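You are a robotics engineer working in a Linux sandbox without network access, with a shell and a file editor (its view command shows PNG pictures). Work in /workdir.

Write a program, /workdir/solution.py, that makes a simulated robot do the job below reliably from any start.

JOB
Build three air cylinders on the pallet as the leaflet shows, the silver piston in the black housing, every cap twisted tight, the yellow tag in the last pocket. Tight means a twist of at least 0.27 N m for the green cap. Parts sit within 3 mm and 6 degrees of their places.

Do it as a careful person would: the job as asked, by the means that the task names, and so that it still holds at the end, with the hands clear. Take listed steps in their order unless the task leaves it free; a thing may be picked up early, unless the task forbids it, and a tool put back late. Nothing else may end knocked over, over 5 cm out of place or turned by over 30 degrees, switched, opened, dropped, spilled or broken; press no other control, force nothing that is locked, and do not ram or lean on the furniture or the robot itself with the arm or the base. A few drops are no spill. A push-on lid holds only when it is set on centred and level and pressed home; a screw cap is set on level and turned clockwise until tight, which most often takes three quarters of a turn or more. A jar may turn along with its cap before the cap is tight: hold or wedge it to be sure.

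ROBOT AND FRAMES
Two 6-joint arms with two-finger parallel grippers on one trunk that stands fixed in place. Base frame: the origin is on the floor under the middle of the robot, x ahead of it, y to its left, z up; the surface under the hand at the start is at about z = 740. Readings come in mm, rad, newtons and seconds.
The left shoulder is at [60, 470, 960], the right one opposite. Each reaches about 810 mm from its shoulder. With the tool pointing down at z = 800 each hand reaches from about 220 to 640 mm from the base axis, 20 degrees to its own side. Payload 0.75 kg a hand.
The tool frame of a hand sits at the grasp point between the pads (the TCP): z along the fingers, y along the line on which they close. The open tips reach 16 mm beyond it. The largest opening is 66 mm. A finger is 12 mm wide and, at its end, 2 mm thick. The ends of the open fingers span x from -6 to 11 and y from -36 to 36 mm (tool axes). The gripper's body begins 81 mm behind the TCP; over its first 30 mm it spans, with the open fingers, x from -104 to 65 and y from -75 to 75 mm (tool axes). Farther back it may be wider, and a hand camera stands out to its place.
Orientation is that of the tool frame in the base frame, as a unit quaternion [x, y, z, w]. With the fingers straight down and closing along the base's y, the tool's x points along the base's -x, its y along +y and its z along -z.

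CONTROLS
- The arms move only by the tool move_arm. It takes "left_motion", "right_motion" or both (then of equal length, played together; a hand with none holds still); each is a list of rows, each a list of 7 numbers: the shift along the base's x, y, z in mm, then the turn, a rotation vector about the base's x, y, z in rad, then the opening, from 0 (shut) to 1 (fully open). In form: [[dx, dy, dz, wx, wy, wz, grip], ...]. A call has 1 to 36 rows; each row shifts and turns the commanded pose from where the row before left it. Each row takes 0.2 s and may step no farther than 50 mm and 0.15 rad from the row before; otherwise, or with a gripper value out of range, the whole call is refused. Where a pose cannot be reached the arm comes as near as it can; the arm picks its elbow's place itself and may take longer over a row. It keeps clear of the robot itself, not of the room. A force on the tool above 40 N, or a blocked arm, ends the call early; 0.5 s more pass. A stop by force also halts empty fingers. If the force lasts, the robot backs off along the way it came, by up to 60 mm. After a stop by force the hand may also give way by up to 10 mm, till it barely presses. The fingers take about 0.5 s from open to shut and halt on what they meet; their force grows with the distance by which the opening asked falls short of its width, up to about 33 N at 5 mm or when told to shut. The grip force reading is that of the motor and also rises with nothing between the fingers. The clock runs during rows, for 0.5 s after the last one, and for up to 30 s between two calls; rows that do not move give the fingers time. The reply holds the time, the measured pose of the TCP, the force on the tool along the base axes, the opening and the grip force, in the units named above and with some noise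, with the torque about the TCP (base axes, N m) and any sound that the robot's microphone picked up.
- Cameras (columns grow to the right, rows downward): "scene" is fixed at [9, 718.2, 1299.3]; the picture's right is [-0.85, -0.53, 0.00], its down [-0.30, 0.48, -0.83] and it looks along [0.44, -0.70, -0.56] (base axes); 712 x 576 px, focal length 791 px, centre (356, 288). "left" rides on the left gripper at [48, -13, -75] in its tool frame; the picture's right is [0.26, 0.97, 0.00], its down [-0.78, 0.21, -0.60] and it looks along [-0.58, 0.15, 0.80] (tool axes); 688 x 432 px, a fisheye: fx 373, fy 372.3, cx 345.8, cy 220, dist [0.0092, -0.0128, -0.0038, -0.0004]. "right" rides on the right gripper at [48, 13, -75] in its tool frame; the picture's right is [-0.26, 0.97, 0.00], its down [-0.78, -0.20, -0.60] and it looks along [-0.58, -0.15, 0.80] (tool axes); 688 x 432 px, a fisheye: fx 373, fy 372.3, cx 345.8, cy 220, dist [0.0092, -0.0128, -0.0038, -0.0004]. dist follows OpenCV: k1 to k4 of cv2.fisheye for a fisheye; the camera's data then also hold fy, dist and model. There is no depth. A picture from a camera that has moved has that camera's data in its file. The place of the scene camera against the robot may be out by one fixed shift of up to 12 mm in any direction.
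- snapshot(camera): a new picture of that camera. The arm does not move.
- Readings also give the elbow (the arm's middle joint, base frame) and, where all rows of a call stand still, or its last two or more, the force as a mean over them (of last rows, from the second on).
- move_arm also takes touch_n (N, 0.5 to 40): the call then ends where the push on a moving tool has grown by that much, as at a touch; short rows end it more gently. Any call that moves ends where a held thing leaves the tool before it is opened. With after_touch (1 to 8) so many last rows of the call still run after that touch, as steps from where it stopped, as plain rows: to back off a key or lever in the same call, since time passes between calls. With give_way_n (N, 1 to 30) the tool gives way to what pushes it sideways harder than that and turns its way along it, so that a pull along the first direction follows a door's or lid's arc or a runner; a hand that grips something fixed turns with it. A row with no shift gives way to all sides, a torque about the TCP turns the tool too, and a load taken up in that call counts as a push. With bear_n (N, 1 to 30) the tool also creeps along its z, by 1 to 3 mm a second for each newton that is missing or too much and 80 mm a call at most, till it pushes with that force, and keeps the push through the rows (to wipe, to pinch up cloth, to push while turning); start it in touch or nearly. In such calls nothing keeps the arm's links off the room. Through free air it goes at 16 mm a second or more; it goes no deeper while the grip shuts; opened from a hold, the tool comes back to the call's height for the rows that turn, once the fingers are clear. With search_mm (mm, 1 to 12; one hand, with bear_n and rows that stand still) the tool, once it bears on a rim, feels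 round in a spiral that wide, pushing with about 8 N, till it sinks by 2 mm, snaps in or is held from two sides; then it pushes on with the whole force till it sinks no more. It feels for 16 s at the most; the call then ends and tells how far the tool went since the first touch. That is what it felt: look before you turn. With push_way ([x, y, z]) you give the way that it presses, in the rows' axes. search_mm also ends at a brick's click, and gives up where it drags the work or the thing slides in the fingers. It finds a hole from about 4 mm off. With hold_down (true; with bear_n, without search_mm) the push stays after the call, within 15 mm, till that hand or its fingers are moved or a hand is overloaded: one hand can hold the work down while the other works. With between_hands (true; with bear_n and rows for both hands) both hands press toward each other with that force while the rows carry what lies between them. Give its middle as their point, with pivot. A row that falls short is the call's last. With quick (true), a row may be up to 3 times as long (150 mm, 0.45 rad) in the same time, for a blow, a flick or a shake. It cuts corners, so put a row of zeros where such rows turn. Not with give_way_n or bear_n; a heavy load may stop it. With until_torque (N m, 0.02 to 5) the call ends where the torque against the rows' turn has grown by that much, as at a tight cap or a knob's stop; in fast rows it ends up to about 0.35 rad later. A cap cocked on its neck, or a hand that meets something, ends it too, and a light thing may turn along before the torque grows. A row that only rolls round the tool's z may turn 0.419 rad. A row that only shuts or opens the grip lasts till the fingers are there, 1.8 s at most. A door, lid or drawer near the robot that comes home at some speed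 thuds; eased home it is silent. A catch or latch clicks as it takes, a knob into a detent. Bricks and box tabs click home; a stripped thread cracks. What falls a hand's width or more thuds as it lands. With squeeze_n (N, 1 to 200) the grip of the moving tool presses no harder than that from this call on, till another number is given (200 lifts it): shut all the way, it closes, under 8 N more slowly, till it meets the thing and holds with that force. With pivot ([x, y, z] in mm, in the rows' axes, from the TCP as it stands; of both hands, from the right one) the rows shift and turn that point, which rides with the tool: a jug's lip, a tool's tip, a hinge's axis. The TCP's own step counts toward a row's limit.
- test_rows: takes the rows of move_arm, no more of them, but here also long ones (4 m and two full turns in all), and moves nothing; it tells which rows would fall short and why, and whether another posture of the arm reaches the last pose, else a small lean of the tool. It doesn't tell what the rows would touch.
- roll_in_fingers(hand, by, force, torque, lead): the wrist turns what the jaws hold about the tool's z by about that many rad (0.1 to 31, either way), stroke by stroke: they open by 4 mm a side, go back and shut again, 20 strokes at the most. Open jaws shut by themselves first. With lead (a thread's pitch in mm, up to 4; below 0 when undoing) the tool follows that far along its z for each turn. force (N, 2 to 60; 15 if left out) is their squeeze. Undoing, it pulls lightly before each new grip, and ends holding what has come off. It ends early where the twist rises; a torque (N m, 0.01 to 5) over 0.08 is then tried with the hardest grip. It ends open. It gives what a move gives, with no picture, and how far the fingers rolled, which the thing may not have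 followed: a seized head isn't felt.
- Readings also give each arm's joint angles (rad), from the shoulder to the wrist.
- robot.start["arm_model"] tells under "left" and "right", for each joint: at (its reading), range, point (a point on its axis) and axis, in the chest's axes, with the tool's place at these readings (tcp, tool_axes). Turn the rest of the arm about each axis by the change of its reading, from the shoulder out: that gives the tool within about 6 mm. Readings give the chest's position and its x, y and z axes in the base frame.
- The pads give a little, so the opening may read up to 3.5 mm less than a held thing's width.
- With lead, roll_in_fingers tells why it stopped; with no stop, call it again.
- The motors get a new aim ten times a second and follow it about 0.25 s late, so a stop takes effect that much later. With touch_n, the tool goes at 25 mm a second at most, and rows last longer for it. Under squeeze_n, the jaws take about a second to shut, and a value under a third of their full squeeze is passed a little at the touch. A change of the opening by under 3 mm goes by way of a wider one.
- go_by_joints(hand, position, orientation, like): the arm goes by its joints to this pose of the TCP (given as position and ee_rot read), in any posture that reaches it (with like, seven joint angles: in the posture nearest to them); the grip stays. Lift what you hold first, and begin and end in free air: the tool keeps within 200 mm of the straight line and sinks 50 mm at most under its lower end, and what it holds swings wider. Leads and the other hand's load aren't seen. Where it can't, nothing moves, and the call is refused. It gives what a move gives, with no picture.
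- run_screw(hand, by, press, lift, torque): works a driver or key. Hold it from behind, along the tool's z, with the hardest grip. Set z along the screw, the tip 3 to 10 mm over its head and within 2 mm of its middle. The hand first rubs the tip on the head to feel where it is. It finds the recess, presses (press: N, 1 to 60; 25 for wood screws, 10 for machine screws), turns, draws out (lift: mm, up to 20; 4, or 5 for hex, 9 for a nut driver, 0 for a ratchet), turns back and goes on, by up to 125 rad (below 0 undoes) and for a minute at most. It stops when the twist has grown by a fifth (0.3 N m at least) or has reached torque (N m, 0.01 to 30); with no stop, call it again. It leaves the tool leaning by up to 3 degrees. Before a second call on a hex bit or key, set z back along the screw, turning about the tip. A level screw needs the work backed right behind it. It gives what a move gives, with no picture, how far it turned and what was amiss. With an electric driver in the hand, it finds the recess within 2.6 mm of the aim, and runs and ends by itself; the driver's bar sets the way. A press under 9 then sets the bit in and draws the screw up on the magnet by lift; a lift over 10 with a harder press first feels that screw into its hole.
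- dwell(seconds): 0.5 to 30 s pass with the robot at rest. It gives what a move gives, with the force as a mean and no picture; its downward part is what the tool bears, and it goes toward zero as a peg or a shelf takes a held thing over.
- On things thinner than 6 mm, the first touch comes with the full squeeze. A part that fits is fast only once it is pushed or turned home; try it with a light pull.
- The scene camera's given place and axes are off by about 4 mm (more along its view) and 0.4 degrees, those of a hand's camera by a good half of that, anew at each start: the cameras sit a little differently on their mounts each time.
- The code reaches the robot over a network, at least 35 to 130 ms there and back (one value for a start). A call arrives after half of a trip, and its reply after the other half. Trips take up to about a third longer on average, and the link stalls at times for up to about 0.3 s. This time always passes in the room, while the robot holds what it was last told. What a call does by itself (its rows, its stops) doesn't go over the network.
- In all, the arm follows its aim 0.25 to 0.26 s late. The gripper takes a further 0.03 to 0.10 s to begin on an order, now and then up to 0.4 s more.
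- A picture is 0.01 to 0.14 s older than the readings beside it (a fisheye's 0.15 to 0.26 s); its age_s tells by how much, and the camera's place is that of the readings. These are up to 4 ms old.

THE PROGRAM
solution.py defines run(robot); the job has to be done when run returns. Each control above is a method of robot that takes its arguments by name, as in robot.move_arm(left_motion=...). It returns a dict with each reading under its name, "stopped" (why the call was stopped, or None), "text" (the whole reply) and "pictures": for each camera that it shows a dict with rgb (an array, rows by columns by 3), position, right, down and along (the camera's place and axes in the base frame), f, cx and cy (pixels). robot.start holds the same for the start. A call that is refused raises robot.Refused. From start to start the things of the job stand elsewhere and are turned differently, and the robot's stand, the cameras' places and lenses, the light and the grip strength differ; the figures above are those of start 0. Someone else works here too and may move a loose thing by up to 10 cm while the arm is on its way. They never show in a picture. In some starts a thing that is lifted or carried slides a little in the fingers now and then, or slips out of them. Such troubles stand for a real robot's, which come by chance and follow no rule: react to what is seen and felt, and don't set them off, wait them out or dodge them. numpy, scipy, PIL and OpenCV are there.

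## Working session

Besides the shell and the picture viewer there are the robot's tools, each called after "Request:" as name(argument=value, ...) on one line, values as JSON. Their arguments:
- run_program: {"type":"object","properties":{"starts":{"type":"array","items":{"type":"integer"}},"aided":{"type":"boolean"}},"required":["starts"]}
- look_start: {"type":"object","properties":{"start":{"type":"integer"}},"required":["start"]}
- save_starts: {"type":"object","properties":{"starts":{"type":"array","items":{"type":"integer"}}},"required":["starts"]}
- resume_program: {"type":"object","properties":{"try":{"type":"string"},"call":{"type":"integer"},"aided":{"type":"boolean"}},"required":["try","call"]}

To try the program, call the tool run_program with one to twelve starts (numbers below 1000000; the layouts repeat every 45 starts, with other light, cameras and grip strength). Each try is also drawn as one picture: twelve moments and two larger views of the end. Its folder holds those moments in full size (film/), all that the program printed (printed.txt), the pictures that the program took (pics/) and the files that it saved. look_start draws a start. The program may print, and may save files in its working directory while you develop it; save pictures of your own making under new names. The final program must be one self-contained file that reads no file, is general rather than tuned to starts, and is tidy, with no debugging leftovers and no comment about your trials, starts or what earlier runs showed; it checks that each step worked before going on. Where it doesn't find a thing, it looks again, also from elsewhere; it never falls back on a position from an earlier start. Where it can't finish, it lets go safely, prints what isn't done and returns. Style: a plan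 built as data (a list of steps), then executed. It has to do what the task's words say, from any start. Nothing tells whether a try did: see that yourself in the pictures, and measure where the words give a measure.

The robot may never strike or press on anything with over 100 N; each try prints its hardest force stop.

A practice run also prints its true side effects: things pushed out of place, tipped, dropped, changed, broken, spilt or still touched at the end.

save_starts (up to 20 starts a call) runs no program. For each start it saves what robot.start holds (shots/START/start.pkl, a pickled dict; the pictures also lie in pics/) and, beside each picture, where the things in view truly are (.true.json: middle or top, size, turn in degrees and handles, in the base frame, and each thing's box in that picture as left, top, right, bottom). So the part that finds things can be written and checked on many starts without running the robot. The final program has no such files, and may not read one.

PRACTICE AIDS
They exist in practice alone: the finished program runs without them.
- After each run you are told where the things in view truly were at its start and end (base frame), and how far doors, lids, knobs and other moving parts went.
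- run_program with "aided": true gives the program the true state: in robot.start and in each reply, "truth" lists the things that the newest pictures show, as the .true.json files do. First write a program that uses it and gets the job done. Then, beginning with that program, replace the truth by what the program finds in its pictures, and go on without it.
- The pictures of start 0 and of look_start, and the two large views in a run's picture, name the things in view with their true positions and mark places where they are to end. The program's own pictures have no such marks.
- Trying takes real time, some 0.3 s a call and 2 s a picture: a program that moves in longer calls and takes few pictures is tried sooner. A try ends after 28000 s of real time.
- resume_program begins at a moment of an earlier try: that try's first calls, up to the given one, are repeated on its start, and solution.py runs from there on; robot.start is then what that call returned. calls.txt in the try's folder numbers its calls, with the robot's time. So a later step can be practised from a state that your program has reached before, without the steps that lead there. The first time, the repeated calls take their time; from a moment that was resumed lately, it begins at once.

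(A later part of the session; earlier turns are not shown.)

```bash
cd /workdir && ls && wc -l src/* && cat build.sh && cat variants.json && cat dev.py
```

```text
__pycache__
build.sh
dev.py
exp.py
exp10.py
exp14.py
exp16.py
exp17.py
exp24.py
exp25.py
exp26.py
exp28.py
exp34.py
head71.py
lay.py
lg.sh
lib.py
mont.py
off.py
old
pair.py
pair2.py
pair3.py
pair4.py
pair5.py
pics
replay.py
rp.py
runs
shapefit.py
shots
show.py
solution.py
src
src_old1
src_old2
start0
stiff.py
sub.py
t.py
t2.py
t3.py
t4.py
t5.py
t6.py
t7.py
tickets
top.py
truth.py
v
variants.json
   112 src/a_geometry.py
   239 src/b_view.py
   278 src/c_arm.py
   165 src/d_pallet.py
   218 src/e_parts.py
    53 src/f_room.py
    79 src/g_survey.py
   280 src/h_bench.py
   199 src/i_planner.py
   245 src/j_handling.py
   112 src/k_twist.py
   114 src/l_job.py
  2094 total
#!/bin/bash
# usage: build.sh [extra.py] -> development solution.py = src + extra ; build.sh final -> clean solution.py
cd /workdir
(echo "import sys; sys.path.insert(0,'/workdir'); import dev"; cat src/*.py) > lib.py
if [ "$1" = final ]; then cat src/*.py | grep -v '#DBG' > solution.py; else cat lib.py $1 > solution.py; fi
["v35",[{"lock":1,"press":0,"torque":0.6},{"lock":0,"press":4,"torque":0.6},{"lock":1,"press":3,"torque":1.1},{"lock":0,"press":7,"torque":0.8}]]
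"""development harness: records calls, can fast-forward through a recorded try"""
import pickle, glob, os, sys, time, numpy as np, cv2
np.set_printoptions(precision=2,suppress=True,linewidth=200)
_log=None
def log(*a):
    global _log
    if _log is None: _log=open('log.txt','w')
    print(*a,file=_log,flush=True)
def pack(r):
    r=dict(r); r.pop('text',None) if not r.get('stopped') else None
    if r.get('pictures'): r['pictures']={k:{**p,'rgb':cv2.imencode('.png',np.asarray(p['rgb']))[1]} for k,p in r['pictures'].items()}
    return r
def unpack(r):
    r=dict(r); r.setdefault('text','')
    if r.get('pictures'): r['pictures']={k:{**p,'rgb':cv2.imdecode(p['rgb'],1)} for k,p in r['pictures'].items()}
    return r
def records(run):
    out=[]; f=open(f'/workdir/runs/{run}/rec.pkl','rb')
    while True:
        try: out.append(pickle.load(f))
        except Exception: return out
class End(BaseException): pass
class Rec:
    class Refused(Exception): pass
    def __init__(s,robot,replay=None,save=True):
        s.spent={}; s.robot=robot; s.n=0; s.f=open('rec.pkl','wb') if save else None; s.old=[]
        if robot is not None: s.Refused=robot.Refused
        if replay: s.old=records(replay[0])[:replay[1]+1]; s.start=unpack(s.old[0][2])
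        else: s.start=robot.start
        s.last=s.start; s.truth=s.start.get('truth'); s.put('start',{},s.start)
    def put(s,n,k,r):
        if s.f: pickle.dump((n,k,pack(r)),s.f); s.f.flush()
    def __getattr__(s,name):
        def call(**k):
            s.n+=1
            if s.n<len(s.old):
                if s.old[s.n][0]!=name: log('REPLAY MISMATCH',s.n,name,s.old[s.n][0]); raise End()
                r=unpack(s.old[s.n][2]); k=s.old[s.n][1]
            elif s.robot is None: raise End()
            else:
                t0=time.time(); r=getattr(s.robot,name)(**k); s.spent[name]=s.spent.get(name,0)+time.time()-t0
            s.put(name,k,r); s.truth=r.get('truth',s.truth)
            if 'time' in r: s.last=r
            return r
        return call
def ticket(tag):
    """a different small number for each try that runs with this tag"""
    os.makedirs('/workdir/tickets',exist_ok=True)
    for i in range(1000):
        try: os.close(os.open(f'/workdir/tickets/{tag}_{i}',os.O_CREAT|os.O_EXCL)); return i
        except FileExistsError: pass
STEPS,LAG=24,0.075
R=None; T0=time.time()
def start(robot):
    global R,T0
    T0=time.time(); rp=None
    if os.path.exists('/workdir/replay.txt'): a=open('/workdir/replay.txt').read().split(); rp=(a[0],int(a[1]))
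    R=Rec(robot,rp); return R
def n(): return R.n
def clock(): return 'call %d sim %.0f real %.0f'%(R.n,R.last['time'],time.time()-T0)
def sound():
    t=R.last.get('text',''); return [l for l in t.split('\n') if 'sound' in l.lower() or 'heard' in l.lower()] or ''
def near(p,r=25):
    return ' | '.join('%s %s y%s t%s'%(t['name'],[int(x) for x in t['centre']],t.get('yaw'),t.get('tilt')) for t in (R.truth or []) if np.linalg.norm(np.subtract(t['centre'],p))<r and 'holder' not in t['name'])
PEEK=True
def peek(arm):
    if PEEK: R.snapshot(camera=arm.name)
def keep(tag,view,**k):
    """saves a view with its context for offline work"""
    import copy
    v=copy.copy(view); d={a:getattr(v,a) for a in('camera','focal','centre','dist')}; d['rgb']=cv2.imencode('.png',v.rgb)[1]; d['free']=np.packbits(v.free)
    d['tool']=v.camera@np.linalg.inv(v.arm.mount); d['arm']=v.arm.name
    with open('kept.pkl','ab') as f: pickle.dump((tag,R.n,d,k,R.truth),f)

VAR=None
def variant(name):
    global VAR
    if VAR is None:
        import json; tag,table=json.load(open('/workdir/variants.json')); VAR=table[ticket(tag)%len(table)]; log('VARIANT',VAR)
    return VAR.get(name,0)
def theta(p):
    T=[t for t in (R.truth or []) if np.linalg.norm(np.subtract(t['centre'],p))<45]; h=[t for t in T if 'housing' in t['name']]; c=[t for t in T if 'green' in t['name']]
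    if not(h and c): return 'unseen'
    h,c=h[0],c[0]; return 'THETA %.0f dz %.0f tilt %s %s housing yaw %s'%((h['yaw']+60-c['yaw']+30)%120-30,c['centre'][2]-h['centre'][2],h['tilt'],c['tilt'],h['yaw'])
```

```bash
cd /workdir && cat src/a_geometry.py src/b_view.py src/c_arm.py
```

```text
"""Builds three air cylinders and sets the data tag on the pallet, in the leaflet's order.

Lengths are in mm and angles in rad. A pose is a 4 x 4 matrix in the base frame.
"""
import copy
import functools
import itertools
from dataclasses import dataclass, replace

import cv2
import numpy as np
from scipy import ndimage
from scipy.spatial import ConvexHull
from scipy.spatial.transform import Rotation

# ---------------------------------------------------------------------------- geometry

DEG = np.pi / 180
UP = np.array([0.0, 0.0, 1.0])


def turn(vector):
    return Rotation.from_rotvec(np.array(vector, float)).as_matrix()


def turn_of(matrix):
    return Rotation.from_matrix(matrix).as_rotvec()


def rot_y(angle):
    c, s = np.cos(angle), np.sin(angle)
    return np.array([[c, 0, s], [0, 1, 0], [-s, 0, c]])


def rot_z(angle):
    c, s = np.cos(angle), np.sin(angle)
    return np.array([[c, -s, 0], [s, c, 0], [0, 0, 1]])


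def pose(position, axes=np.eye(3)):
    result = np.eye(4)
    result[:3, :3], result[:3, 3] = axes, position
    return result


def inverse(frame):
    return pose(-frame[:3, :3].T @ frame[:3, 3], frame[:3, :3].T)


def carry(frame, points):
    return np.asarray(points, float) @ frame[:3, :3].T + frame[:3, 3]


def nudged(frame, twist):
    """The frame shifted by twist[:3] and turned about its own origin by twist[3:]."""
    return pose(frame[:3, 3] + twist[:3], turn(twist[3:]) @ frame[:3, :3])


def shifted(frame, shift):
    return pose(frame[:3, 3] + shift, frame[:3, :3])


def spun(frame, centre, angle):
    """The frame turned about the vertical through centre."""
    return pose(centre + rot_z(angle) @ (frame[:3, 3] - centre), rot_z(angle) @ frame[:3, :3])


def twist_between(start, end):
    return np.r_[end[:3, 3] - start[:3, 3], turn_of(end[:3, :3] @ start[:3, :3].T)]


def stretch(start, end, step, swing=0.14):
    """Poses along the straight line from start to end, at most step mm and swing rad apart."""
    twist = twist_between(start, end)
    count = int(max(1, np.ceil(norm(twist[:3]) / step), np.ceil(norm(twist[3:]) / swing)))
    return [nudged(start, twist * k / count) for k in range(1, count + 1)]


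def norm(vectors):
    return np.linalg.norm(vectors, axis=-1)


def unit(vectors):
    return vectors / np.maximum(norm(vectors), 1e-9)[..., None]


def wrap(angle, period=2 * np.pi):
    return (angle + period / 2) % period - period / 2


def tilt_of(frame):
    return np.arccos(np.clip(frame[2, 2], -1, 1))


def yaw_of(frame):
    return np.arctan2(frame[1, 0], frame[0, 0])


def tool_axes(heading, lean):
    """Fingers down and closing level, their tips leaning forward along the heading."""
    return rot_z(heading) @ rot_y(-lean) @ np.diag([-1.0, 1.0, -1.0])


def heading_and_lean(tool):
    heading = np.arctan2(-tool[0, 1], tool[1, 1])
    return heading, np.arctan2(tool[:3, 2] @ rot_z(heading)[:, 0], -tool[2, 2])


class Setback(Exception):
    """A step did not work out and may be tried again."""


# ---------------------------------------------------------------------------- pictures

class View:
    """A picture with the pose of its camera, and the pixels that the fingers leave free."""

    def __init__(self, picture):
        self.rgb = np.asarray(picture["rgb"])
        axes = np.array([picture["right"], picture["down"], picture["along"]], float).T
        self.camera = pose(picture["position"], Rotation.from_matrix(axes).as_matrix())
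        self.focal = np.array([picture["f"], picture.get("fy", picture["f"])])
        self.centre = np.array([picture["cx"], picture["cy"]])
        self.dist = picture.get("dist")
        self.free = np.ones(self.rgb.shape[:2], bool)
        smooth = cv2.GaussianBlur(self.rgb.astype(np.float32), (0, 0), 0.7)
        self.colour = smooth / np.percentile(smooth.mean(2), 75)

    @property
    def eye(self):
        return self.camera[:3, 3]

    def slopes(self):
        """The change of colour from column to column and from row to row, against the brightness there."""
        return [np.float32(np.gradient(self.colour, axis=axis) / (norm(self.colour) + 0.2)[..., None]) for axis in (1, 0)]

    def bend(self, angle):
        return 1 + angle ** 2 * np.polyval(self.dist[::-1], angle ** 2)

    def project(self, points):
        local = (np.asarray(points, float) - self.eye) @ self.camera[:3, :3]
        if self.dist is None:
            return local[..., :2] / local[..., 2:] * self.focal + self.centre
        radius = norm(local[..., :2]) + 1e-9
        angle = np.minimum(np.arctan2(radius, local[..., 2]), 1.3)
        return local[..., :2] * (angle * self.bend(angle) / radius)[..., None] * self.focal + self.centre

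    def rays(self, pixels):
        flat = (np.asarray(pixels, float) - self.centre) / self.focal
        depth = np.ones(flat.shape[:-1])
        if self.dist is not None:
            angle = radius = norm(flat) + 1e-9
            for _ in range(6):
                angle = radius / self.bend(angle)
            depth = radius / np.tan(angle)
        return unit(np.concatenate([flat, depth[..., None]], -1)) @ self.camera[:3, :3].T

    def on_level(self, pixels, height):
        rays = self.rays(pixels)
        return self.eye + rays * ((height - self.eye[2]) / np.minimum(rays[..., 2], -1e-3))[..., None]

    def shows(self, pixels, border=4):
        rows, columns = self.free.shape
        u, v = np.clip(pixels[..., 0], 0, columns - 1), np.clip(pixels[..., 1], 0, rows - 1)
        inside = (u >= border) & (u < columns - border) & (v >= border) & (v < rows - border)
        return inside & self.free[v.astype(int), u.astype(int)]

    def hide(self, corners, margin=0):
        """Marks the pixels behind the convex body with these corners as hidden."""
        share = np.linspace(0, 1, 7)[:, None, None, None]
        points = (corners[:, None] * share + corners[None] * (1 - share)).reshape(-1, 3)
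        hull = cv2.convexHull(np.round(self.project(points)).astype(np.int32))
        hidden = np.zeros(self.free.shape, np.uint8)
        cv2.fillConvexPoly(hidden, hull, 1)
        cv2.polylines(hidden, [hull], True, 1, 2 * margin + 1)
        self.free = self.free & (hidden == 0)

    def drift(self, point, shifts):
        """By how many pixels things near the point move with each of the shifts."""
        return (self.project(point + shifts) - self.project(point))[:, None]

    def pixels_per_mm(self, point):
        return self.focal[0] / norm(point - self.eye)


def sample(image, pixels):
    """The image's values at these pixels, interpolated."""
    flat = pixels.reshape(-1, 2).astype(np.float32)
    grid = np.pad(flat, ((0, -len(flat) % 1000), (0, 0))).reshape(-1, 1000, 2)
    values = cv2.remap(image, grid, None, cv2.INTER_LINEAR, borderMode=cv2.BORDER_REPLICATE)
    return values.reshape(-1, *image.shape[2:])[:len(flat)].reshape(pixels.shape[:-1] + image.shape[2:])


# An outline is an array of edge points. Each has its place, its direction along the edge, a direction
# across the edge and the change of colour that way, which is zero where it may be any.

ANY, LIGHT = np.zeros(3), unit(np.ones(3))
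RED, GREEN = unit(np.array([1, -0.5, -0.5])), unit(np.array([-0.5, 1, -0.5]))
YELLOW, BRONZE = unit(np.array([0.5, 0.5, -1])), unit(np.array([1, 0, -1.0]))


def circle(radius, height, change, centre=(0, 0), count=48):
    """A level circle, with this change of colour from its inside to its outside."""
    angle = np.linspace(0, 2 * np.pi, count, endpoint=False)
    outward = np.stack([np.cos(angle), np.sin(angle), 0 * angle], 1)
    return np.stack([radius * outward + [*centre, height], np.cross(UP, outward), outward,
                     np.tile(change, (count, 1))], 1)


def line(start, end, across, change, count):
    start, end = np.array(start, float), np.array(end, float)
    places = start + np.linspace(0.1, 0.9, count)[:, None] * (end - start)
    return np.stack([places, *(np.tile(row, (count, 1)) for row in (unit(end - start), across, change))], 1)


def drum(eye, radius, low, high, change, count=48):
    """The silhouette of an upright cylinder as it is seen from the eye."""
    pieces = []
    for height, way in ((low, -1), (high, 1)):
        rim = circle(radius, height, change, count=count)
        wall_shows = rim[:, 2] @ eye > radius
        rim[:, 2, 2] = way
        pieces.append(rim[wall_shows != (way * (eye[2] - height) > 0)])
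    if norm(eye[:2]) > 1.5 * radius:
        for side in (1, -1):
            outward = rot_z(np.arctan2(eye[1], eye[0]) + side * np.arccos(radius / norm(eye[:2])))[:, 0]
            pieces.append(line(radius * outward + low * UP, radius * outward + high * UP, outward, change,
                               int(1 + (high - low) * count / radius / 12)))
    return np.concatenate(pieces)


def crosses(eye, outline, radius, low, high):
    """Which of the outline's lines of sight run through this upright cylinder, before or behind their point."""
    rays = outline[:, 0] - eye
    ends = np.sort((np.array([low, high]) - eye[2]) / (rays[:, 2:] + 1e-9), 1)
    nearest = np.clip(-(rays[:, :2] @ eye[:2]) / (norm(rays[:, :2]) ** 2 + 1e-9), ends[:, 0], ends[:, 1])
    return norm(eye[:2] + nearest[:, None] * rays[:, :2]) < radius


def projected_outline(view, outline, frame):
    """Places, pixels, pixel normals and changes of colour of the outline's points that the view shows."""
    places = carry(frame, outline[:, 0])
    pixels = view.project(places)
    along = view.project(places + 0.1 * outline[:, 1] @ frame[:3, :3].T) - pixels
    across = view.project(places + 0.1 * outline[:, 2] @ frame[:3, :3].T) - pixels
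    normals = unit(along[:, ::-1] * [1, -1])
    normals *= np.sign(np.sum(normals * across, 1))[:, None]
    shown = view.shows(pixels)
    return places[shown], pixels[shown], normals[shown], outline[shown, 3]


def edge_strength(slope, changes):
    return np.where(changes.any(-1), np.sum(slope * changes, -1), norm(slope))


def nearest_edges(view, pixels, normals, changes, reach):
    """Offset along each normal, and contrast, of the best edge within reach pixels."""
    steps = np.arange(-np.ceil(reach) - 1, np.ceil(reach) + 1.1, 0.5)
    lanes = pixels[:, None] + normals[:, None] * steps[:, None]
    aside = normals[:, None, ::-1] * [1, -1]
    profile = sum(sample(view.colour, lanes + k * aside) for k in (-1, 0, 1)) / 3
    slope = edge_strength(profile[:, 2:] - profile[:, :-2], changes[:, None])
    before, at, after, steps = slope[:, :-2], slope[:, 1:-1], slope[:, 2:], steps[2:-2]
    peaks = np.where((at >= before) & (at >= after), at, 0) / (norm(profile[:, 2:-2]) + 0.2)
    peaks *= view.shows(lanes[:, 2:-2], 1)
    best = np.argmax(np.sqrt(np.maximum(peaks, 0)) * (1 - 0.4 * (steps / reach) ** 2), 1)
    before, at, after, contrast = (a[np.arange(len(best)), best] for a in (before, at, after, peaks))
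    return steps[best] + 0.25 * (before - after) / np.minimum(before - 2 * at + after, -1e-6), contrast


@dataclass
class Fit:
    frame: np.ndarray
    covariance: np.ndarray
    matched: int = 0
    shown: int = 0

    @property
    def share(self):
        return self.matched / max(self.shown, 1)


def spread(*deviations):
    return np.diag(np.square(deviations, dtype=float))


def fit_outline(views, outline_at, expected, covariance, reaches, start=None, faint=0.015, noise=0.8):
    """The pose near the expected one at which the outline lies on the edges of the views.

    outline_at gives the outline as it is seen from a point of the thing's own frame.
    """
    fit = Fit(expected if start is None else start, covariance)
    prior = np.linalg.inv(covariance)
    for reach in reaches:
        slopes, misses, shown = [np.zeros((0, 6))], [np.zeros(0)], 0
        for view in views:
            outline = outline_at(carry(inverse(fit.frame), view.eye))
            places, pixels, normals, changes = projected_outline(view, outline, fit.frame)
            if len(places):
                offset, strength = nearest_edges(view, pixels, normals, changes, reach)
                slope = np.stack([np.sum((view.project(places + 0.01 * axis) - pixels) * normals, 1)
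                                  for axis in np.eye(3)], 1) / 0.01
                slopes.append(np.c_[slope, np.cross(places - fit.frame[:3, 3], slope)][strength > faint])
                misses.append(offset[strength > faint])
                shown += len(places)
        slopes, misses = np.concatenate(slopes), np.concatenate(misses)
        step, so_far = np.zeros(6), twist_between(expected, fit.frame)
        for width in np.array([3, 2, 1.4, 1, 1]) * max(0.5, reach / 6):
            weights = 1 / (1 + ((misses - slopes @ step) / width) ** 2) ** 2 / (noise * max(1, reach / 3)) ** 2
            information = (slopes.T * weights) @ slopes + prior
            step = np.linalg.solve(information, (slopes.T * weights) @ misses - prior @ so_far)
        matched = int(np.sum(abs(misses - slopes @ step) < 0.8))
        fit = Fit(nudged(fit.frame, step), np.linalg.inv(information), matched, shown)
    return fit


def outline_scores(view, outline_at, frame, shifts):
    """For each shift of the frame, how well the view's edges run along the outline (1 at best, 0 by chance).

    Also gives the share of the outline that the view shows.
    """
    outline = outline_at(carry(inverse(frame), view.eye))
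    _, pixels, normals, changes = projected_outline(view, outline, frame)
    if not len(pixels):
        return np.zeros(len(shifts)), 0.0
    pixels = pixels + view.drift(frame[:3, 3], shifts)
    slope = []
    for image in view.slopes:
        colours = sample(image, pixels)
        slope.append(np.einsum("spc,pc->sp", colours, np.where(changes.any(1)[:, None], changes, LIGHT)))
    across = slope[0] * normals[:, 0] + slope[1] * normals[:, 1]
    along = slope[0] * normals[:, 1] - slope[1] * normals[:, 0]
    sense = np.where(changes.any(1), across, abs(across))
    scores = (sense * abs(across) - along ** 2 * np.where(changes.any(1), 0, 1)) / (across ** 2 + along ** 2 + 1e-4)
    return scores.mean(1), len(normals) / len(outline)


@dataclass(frozen=True)
class Colour:
    """Ranges of the logs of red and of blue over green, and of the brightness against the table's."""
    red: tuple = (-9, 9)
    blue: tuple = (-9, 9)
    light: tuple = (0, 9)

    def covers(self, colours):
        tints = np.log((colours + 0.02) / (colours[..., 1:2] + 0.02))
        values = np.stack([tints[..., 0], tints[..., 2], colours.mean(-1)], -1)
        low, high = np.transpose([self.red, self.blue, self.light])
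        return np.all((values > low) & (values < high), -1)

# ---------------------------------------------------------------------------- the arms

UPPER_ARM, FOREARM, HAND, ELBOW_OFFSET = 305.85, 300.0, 199.8, 0.196
JOINT_LOW = np.array([-3.0, -1.75, 0.42, -2.9, 0.2, -2.95])
JOINT_HIGH = np.array([3.0, 1.21, 3.0, 2.9, 2.15, 2.95])
EASY_LOW, EASY_HIGH = np.array([-2.0, -1.2, 1.0, -2.0, 0.7, -2.2]), np.array([2.0, 1.0, 2.8, 2.0, 1.9, 2.2])
EASY_SCALE = np.array([0.4, 0.2, 0.15, 0.4, 0.15, 0.4])
SHOULDER, ELBOW, WRIST = 1, 2, [3, 4]
# How far each joint trails its command and sags under it, in all postures and for each mm of reach.
PLAY, PLAY_PER_MM = np.array([1.0, 1.7, 6.3, 3.7, 4.5, 2.0]) / 1000, np.array([0, 2.5e-5, 0, 0, 0, 0])
SAG, SAG_PER_MM = np.array([0, 0, 0.010, 0, 0, 0]), np.array([0, 4e-5, 0, 0, 0, 0])
# A dying shake that frees the elbow's and the wrist's joints and leaves them near their command.
SHAKE = np.outer([-30, 20, -14, 9, -5, 0], [0, 0, -0.75, 0.65, 1, 0]) / 1000
MAX_OPENING = 66.0
TIP = np.array([3.6, 0.0, 16.5])

# One finger, from its pad outward: the corners of its body and the lines of its silhouette.
FINGER_BODY = np.array([[8.6, 0, 16.6], [8.6, 2.3, 16.6], [-1.4, -0.3, 16.6], [-1.4, 2.3, 16.6],
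                        [17, 0, -25], [16, 18, -20], [-16, 0, -25], [-16, 18, -20]])
FINGER_ROOT = np.array([[15, 0, -24], [16, 18, -22], [-16, 0, -22], [-16, 18, -22], [22, 3, -38], [23, 30, -36],
                        [-24, 0, -58], [-24, 30, -58], [25, 0, -58], [25, 30, -58]])
FINGER_LINES = [([5.22, -0.24, 16.55], [-1.18, -0.26, 16.55], [0, -1, 1], LIGHT, 8),
                ([-1.18, -0.26, 16.55], [-15.9, 3.78, -24.45], [-0.3, -1, 0], LIGHT, 20),
                ([8.44, 2.22, 16.55], [15.83, 17.14, -19.45], [1, 0.5, 1], LIGHT, 20)]


def on_both_fingers(points, opening):
    return [(np.asarray(points) + [0, opening / 2, 0]) * [1, side, 1] for side in (1, -1)]


def finger_outline(opening):
    outline = np.concatenate([line(*edge) for edge in FINGER_LINES])
    outline[:, 0, 1] += opening / 2
    mirrored = outline.copy()
    mirrored[:, :3, 1] *= -1
    return np.concatenate([outline, mirrored])


class Arm:
    """One arm: its kinematics, its readings and moves that allow for the friction in its joints."""

    def __init__(self, robot, name):
        self.robot, self.name = robot, name
        self.side = 1 if name == "left" else -1
        self.shoulder = np.add(robot.start["chest position"], robot.start["arm_model"][name]["point"][1])
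        self.errors = np.zeros(12)
        self.take_reading(robot.start)
        self.mount = inverse(self.read) @ View(robot.start["pictures"][name]).camera
        self.command = self.aim(self.backward(self.read))
        self.grip = min(1.0, self.opening / MAX_OPENING)

    def take_reading(self, reply):
        self.read = pose(reply[self.name + "_position"], Rotation.from_quat(reply[self.name + "_ee_rot"]).as_matrix())
        self.joints = np.delete(reply[self.name + "_joint angles"], 2)
        self.opening = reply[self.name + "_grip_width"]
        self.force = np.array(reply[self.name + "_force"])
        self.moment = np.array(reply[self.name + "_moment"])

    def forward(self, joints):
        base = rot_z(-self.side * joints[0])
        forearm = base @ rot_y(joints[1] + joints[2])
        wrist = self.shoulder + UPPER_ARM * base @ rot_y(joints[1] + ELBOW_OFFSET)[:, 2] + FOREARM * forearm[:, 2]
        axes = forearm @ rot_z(-self.side * joints[3]) @ rot_y(joints[4]) @ rot_z(-self.side * joints[5])
        return pose(wrist + HAND * axes[:, 2], axes)

    def backward(self, tool):
        """The joints, elbow up, that bring the tool nearest to this pose."""
        wrist = tool[:3, 3] - HAND * tool[:3, 2] - self.shoulder
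        bend = np.arccos(np.clip((wrist @ wrist - UPPER_ARM ** 2 - FOREARM ** 2) / (2 * UPPER_ARM * FOREARM), -1, 1))
        swing = np.arctan2(wrist[1], wrist[0])
        raised = np.arctan2(norm(wrist[:2]), wrist[2]) - np.arctan2(FOREARM * np.sin(bend),
                                                                    UPPER_ARM + FOREARM * np.cos(bend))
        rest = (rot_z(swing) @ rot_y(raised + bend)).T @ tool[:3, :3]
        return np.array([-self.side * swing, raised - ELBOW_OFFSET, bend + ELBOW_OFFSET,
                         -self.side * np.arctan2(rest[1, 2], rest[0, 2]), np.arccos(np.clip(rest[2, 2], -1, 1)),
                         -self.side * np.arctan2(rest[2, 1], -rest[2, 0])])

    def correction(self, joints, errors=None):
        """What turns a read pose into the true one, given the errors of the joints and of the shoulder's seat."""
        errors = self.errors if errors is None else errors
        seat = nudged(pose(self.shoulder), errors[6:]) @ pose(-self.shoulder)
        return seat @ self.forward(joints + errors[:6]) @ inverse(self.forward(joints))

    @property
    def tool(self):
        return self.correction(self.joints) @ self.read

    def as_read(self, tool):
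        read = tool
        for _ in range(3):
            read = inverse(self.correction(self.backward(read))) @ tool
        return read

    def strain(self, tool):
        """A cost that grows as the pose stretches the arm out or brings its joints near their ends."""
        joints = self.backward(tool) - self.errors[:6]
        if np.any(joints < JOINT_LOW) or np.any(joints > JOINT_HIGH):
            return np.inf
        return np.sum((np.maximum(np.maximum(EASY_LOW - joints, joints - EASY_HIGH), 0) / EASY_SCALE) ** 2)

    def bearing(self, point):
        return np.arctan2(point[1] - self.shoulder[1], point[0] - self.shoulder[0])

    def aim(self, joints, way=0.0):
        """The command that brings the arm to these joints, each coming this way (-1 to 1)."""
        reach = norm((self.forward(joints)[:3, 3] - self.shoulder)[:2])
        return self.forward(joints + (PLAY + PLAY_PER_MM * reach) * way - SAG - SAG_PER_MM * reach)

    def send(self, commands, rest=0, **options):
        """Moves the commanded pose through these poses. Returns why it stopped, if it did."""
        rows = []
        for command in commands:
            for passed in stretch(self.command, command, 48.0):
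                rows.append([*map(float, twist_between(self.command, passed)), self.grip])
                self.command = passed
        rows += [[0.0] * 6 + [self.grip]] * rest
        for first in range(0, len(rows), 36):
            reply = self.robot.move_arm(**{self.name + "_motion": rows[first:first + 36]}, **options)
            for arm in (self, self.other):
                arm.take_reading(reply)
                if reply["stopped"]:
                    arm.command = arm.aim(arm.backward(arm.read))
            if reply["stopped"]:
                return reply["stopped"]
        return None

    def course(self, path):
        """Commands that lead the joints along the path, first taking up their play wherever they turn round."""
        commands, joints, way = [], self.backward(self.read), None
        for wanted in path:
            before, way = way, np.clip((wanted - joints) / (0.004 if way is None else 0.002), -1, 1)
            if before is None or abs(way - before)[SHOULDER] > 1:
                commands.append(self.aim(joints, way))
            commands.append(self.aim(wanted, way))
            joints = wanted
        return commands

    def drive(self, commands, joints, rest=0, trust=0.6):
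        """Sends commands that should end at these joints, and learns from where they really end."""
        stopped = self.send(commands, rest)
        if stopped:
            raise Setback(f"the {self.name} arm was stopped: {stopped}")
        self.command = nudged(self.command, trust * twist_between(self.forward(joints), self.read))

    def joints_along(self, tools, step):
        corners = [self.read] + [self.as_read(tool) for tool in tools]
        return [self.backward(passed) for start, end in zip(corners, corners[1:])
                for passed in stretch(start, end, step)]

    def move(self, *tools, step=40.0, rest=0, trust=0.6):
        """Goes along straight lines by these true poses, and eases into the last."""
        path = self.joints_along(tools, step)
        before = path[-2] if len(path) > 1 else self.backward(self.read)
        if abs(path[-1] - before).max() > 0.03:
            path.insert(-1, 0.3 * before + 0.7 * path[-1])
        self.drive(self.course(path), path[-1], rest, trust)

    def swing(self, start, end):
        """Joints along the way on which all of them turn evenly, a row apart."""
        frames = [self.forward(joints) for joints in np.linspace(start, end, 9)]
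        steps = np.array([twist_between(*pair) for pair in zip(frames, frames[1:])])
        count = 8 * max(norm(steps[:, :3]).max() / 44, norm(steps[:, 3:]).max() / 0.135)
        return list(np.linspace(start, end, int(count) + 2)[1:])

    def follow(self, path, rest=0):
        """Goes along these joints, and eases into the last."""
        before = path[-2] if len(path) > 1 else self.backward(self.read)
        if abs(path[-1] - before).max() > 0.03:
            path = path[:-1] + [0.3 * before + 0.7 * path[-1], path[-1]]
        self.drive(self.course(path), path[-1], rest)

    def place_of(self, joints, point):
        return carry(self.correction(joints) @ self.forward(joints), point)

    def solve(self, point, target, free):
        """The joints that bring this point of the tool to the target when only the free ones move."""
        joints = self.backward(self.read)
        for _ in range(3):
            place = self.place_of(joints, point)
            slopes = np.stack([self.place_of(joints + 1e-4 * axis, point) - place for axis in np.eye(6)[free]], 1)
            joints[free] += 1e-4 * np.linalg.lstsq(slopes, target - place, rcond=None)[0]
        return joints

    def hover(self, tool, height):
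        """The pose from which the shoulder alone brings the tool down by about this height."""
        joints = self.backward(tool)
        joints[SHOULDER] -= height / norm((tool[:3, 3] - self.shoulder)[:2])
        return self.forward(joints)

    def line_up(self, point, target, tolerance, by=SHOULDER, tries=7):
        """Sets the wrist so that the shoulder alone will bring this point of the tool down on the target.

        By the elbow, the point is brought right to the target.
        """
        for _ in range(tries):
            joints = self.backward(self.read)
            change = (self.solve(point, target, [by, *WRIST]) - joints) * (SHAKE[0] != 0)
            astray = abs(change) * [0, 0, 2 * HAND, HAND, HAND, 0] > tolerance
            if not astray.any() or (by == ELBOW and norm(self.place_of(joints, point) - target) < tolerance):
                return True
            joints += change * astray
            self.drive([self.aim(joints + shake * astray) for shake in SHAKE], joints, trust=0.5)
        return False

    def sink(self, point, height, step=4.0):
        """The joints along which the shoulder alone brings this point of the tool to that height."""
        start, end = self.backward(self.read), self.backward(self.read)
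        place = self.place_of(start, point)
        for _ in range(3):
            end[SHOULDER] += (self.place_of(end, point)[2] - height) / norm((place - self.shoulder)[:2])
        return list(np.linspace(start, end, int(np.ceil(abs(place[2] - height) / step)) + 1)[1:])

    def feel_for_opening(self):
        """Bears down lightly and feels round in a small spiral till what the hand holds sinks in."""
        stopped = self.send([], rest=3, bear_n=5, search_mm=3, push_way=[0, 0, -1])
        self.command = self.aim(self.backward(self.read))
        return stopped

    def relax(self):
        """Takes the push off the joints, so that none creeps on later."""
        self.send([self.aim(self.backward(self.read))])

    def want_opening(self, opening):
        self.grip = float(np.clip(opening / MAX_OPENING, 0, 1))

    def set_opening(self, opening):
        self.want_opening(opening)
        self.send([], rest=1)

    def raised(self, tool, height):
        """The pose lifted till the whole hand is above this height, and drawn in if the arm is too short for that."""
        tool = shifted(tool, UP * max(0, height - carry(tool, hand_points(self.side, 66))[:, 2].min()))
        for _ in range(30):
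            if self.backward(tool)[ELBOW] > 0.6:
                break
            tool = shifted(tool, -5 * rot_z(self.bearing(tool[:3, 3] - HAND * tool[:3, 2]))[:, 0])
        return tool

    def route(self, goal, height, bow):
        """Joints on the way up to the height, across in a bow toward the robot, and down to the goal."""
        goal = self.as_read(goal)
        start, end = self.raised(self.read, height), self.raised(goal, height)
        swing = self.swing(self.backward(start), self.backward(end))
        bows = bow * np.sin(np.linspace(0, np.pi, len(swing) + 1)[1:])
        legs = (stretch(self.read, start, 35),
                [self.raised(shifted(self.forward(joints), [-back, 0, 0]), height) for joints, back in zip(swing, bows)],
                stretch(end, goal, 35))
        return [[self.backward(passed) for passed in leg] for leg in legs]

    def look(self):
        """A picture by the hand's camera, with the readings that place it."""
        view = View(self.robot.snapshot(camera=self.name)["pictures"][self.name])
        view.arm, view.joints, view.read, view.opening = self, self.joints, self.read, self.opening
        self.place(view)
        self.hide_fingers(view)
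        return view

    def place(self, view):
        view.camera = self.correction(view.joints) @ view.read @ self.mount

    def hide_fingers(self, view):
        view.free = np.ones_like(view.free)
        for body in on_both_fingers(FINGER_BODY, view.opening) + on_both_fingers(FINGER_ROOT, view.opening):
            view.hide(carry(view.camera @ inverse(self.mount), body), margin=4)

    def find_fingers(self, views):
        """Works out how the camera truly sits on the hand from the open fingers in its pictures."""
        view = copy.copy(views[0])
        view.camera, view.free = self.mount, np.ones_like(view.free)
        view.colour = np.max([other.colour for other in views], axis=0)
        fit = fit_outline([view], lambda eye: finger_outline(view.opening), np.eye(4),
                          spread(3, 3, 3, 0.003, 0.003, 0.003), (30, 20, 12, 7, 4, 3), faint=0.12)
        if fit.share < 0.6:
            raise Setback(f"the {self.name} fingers do not show clearly")
        self.mount = inverse(fit.frame) @ self.mount
        for view in views:
            self.place(view)
            self.hide_fingers(view)
```

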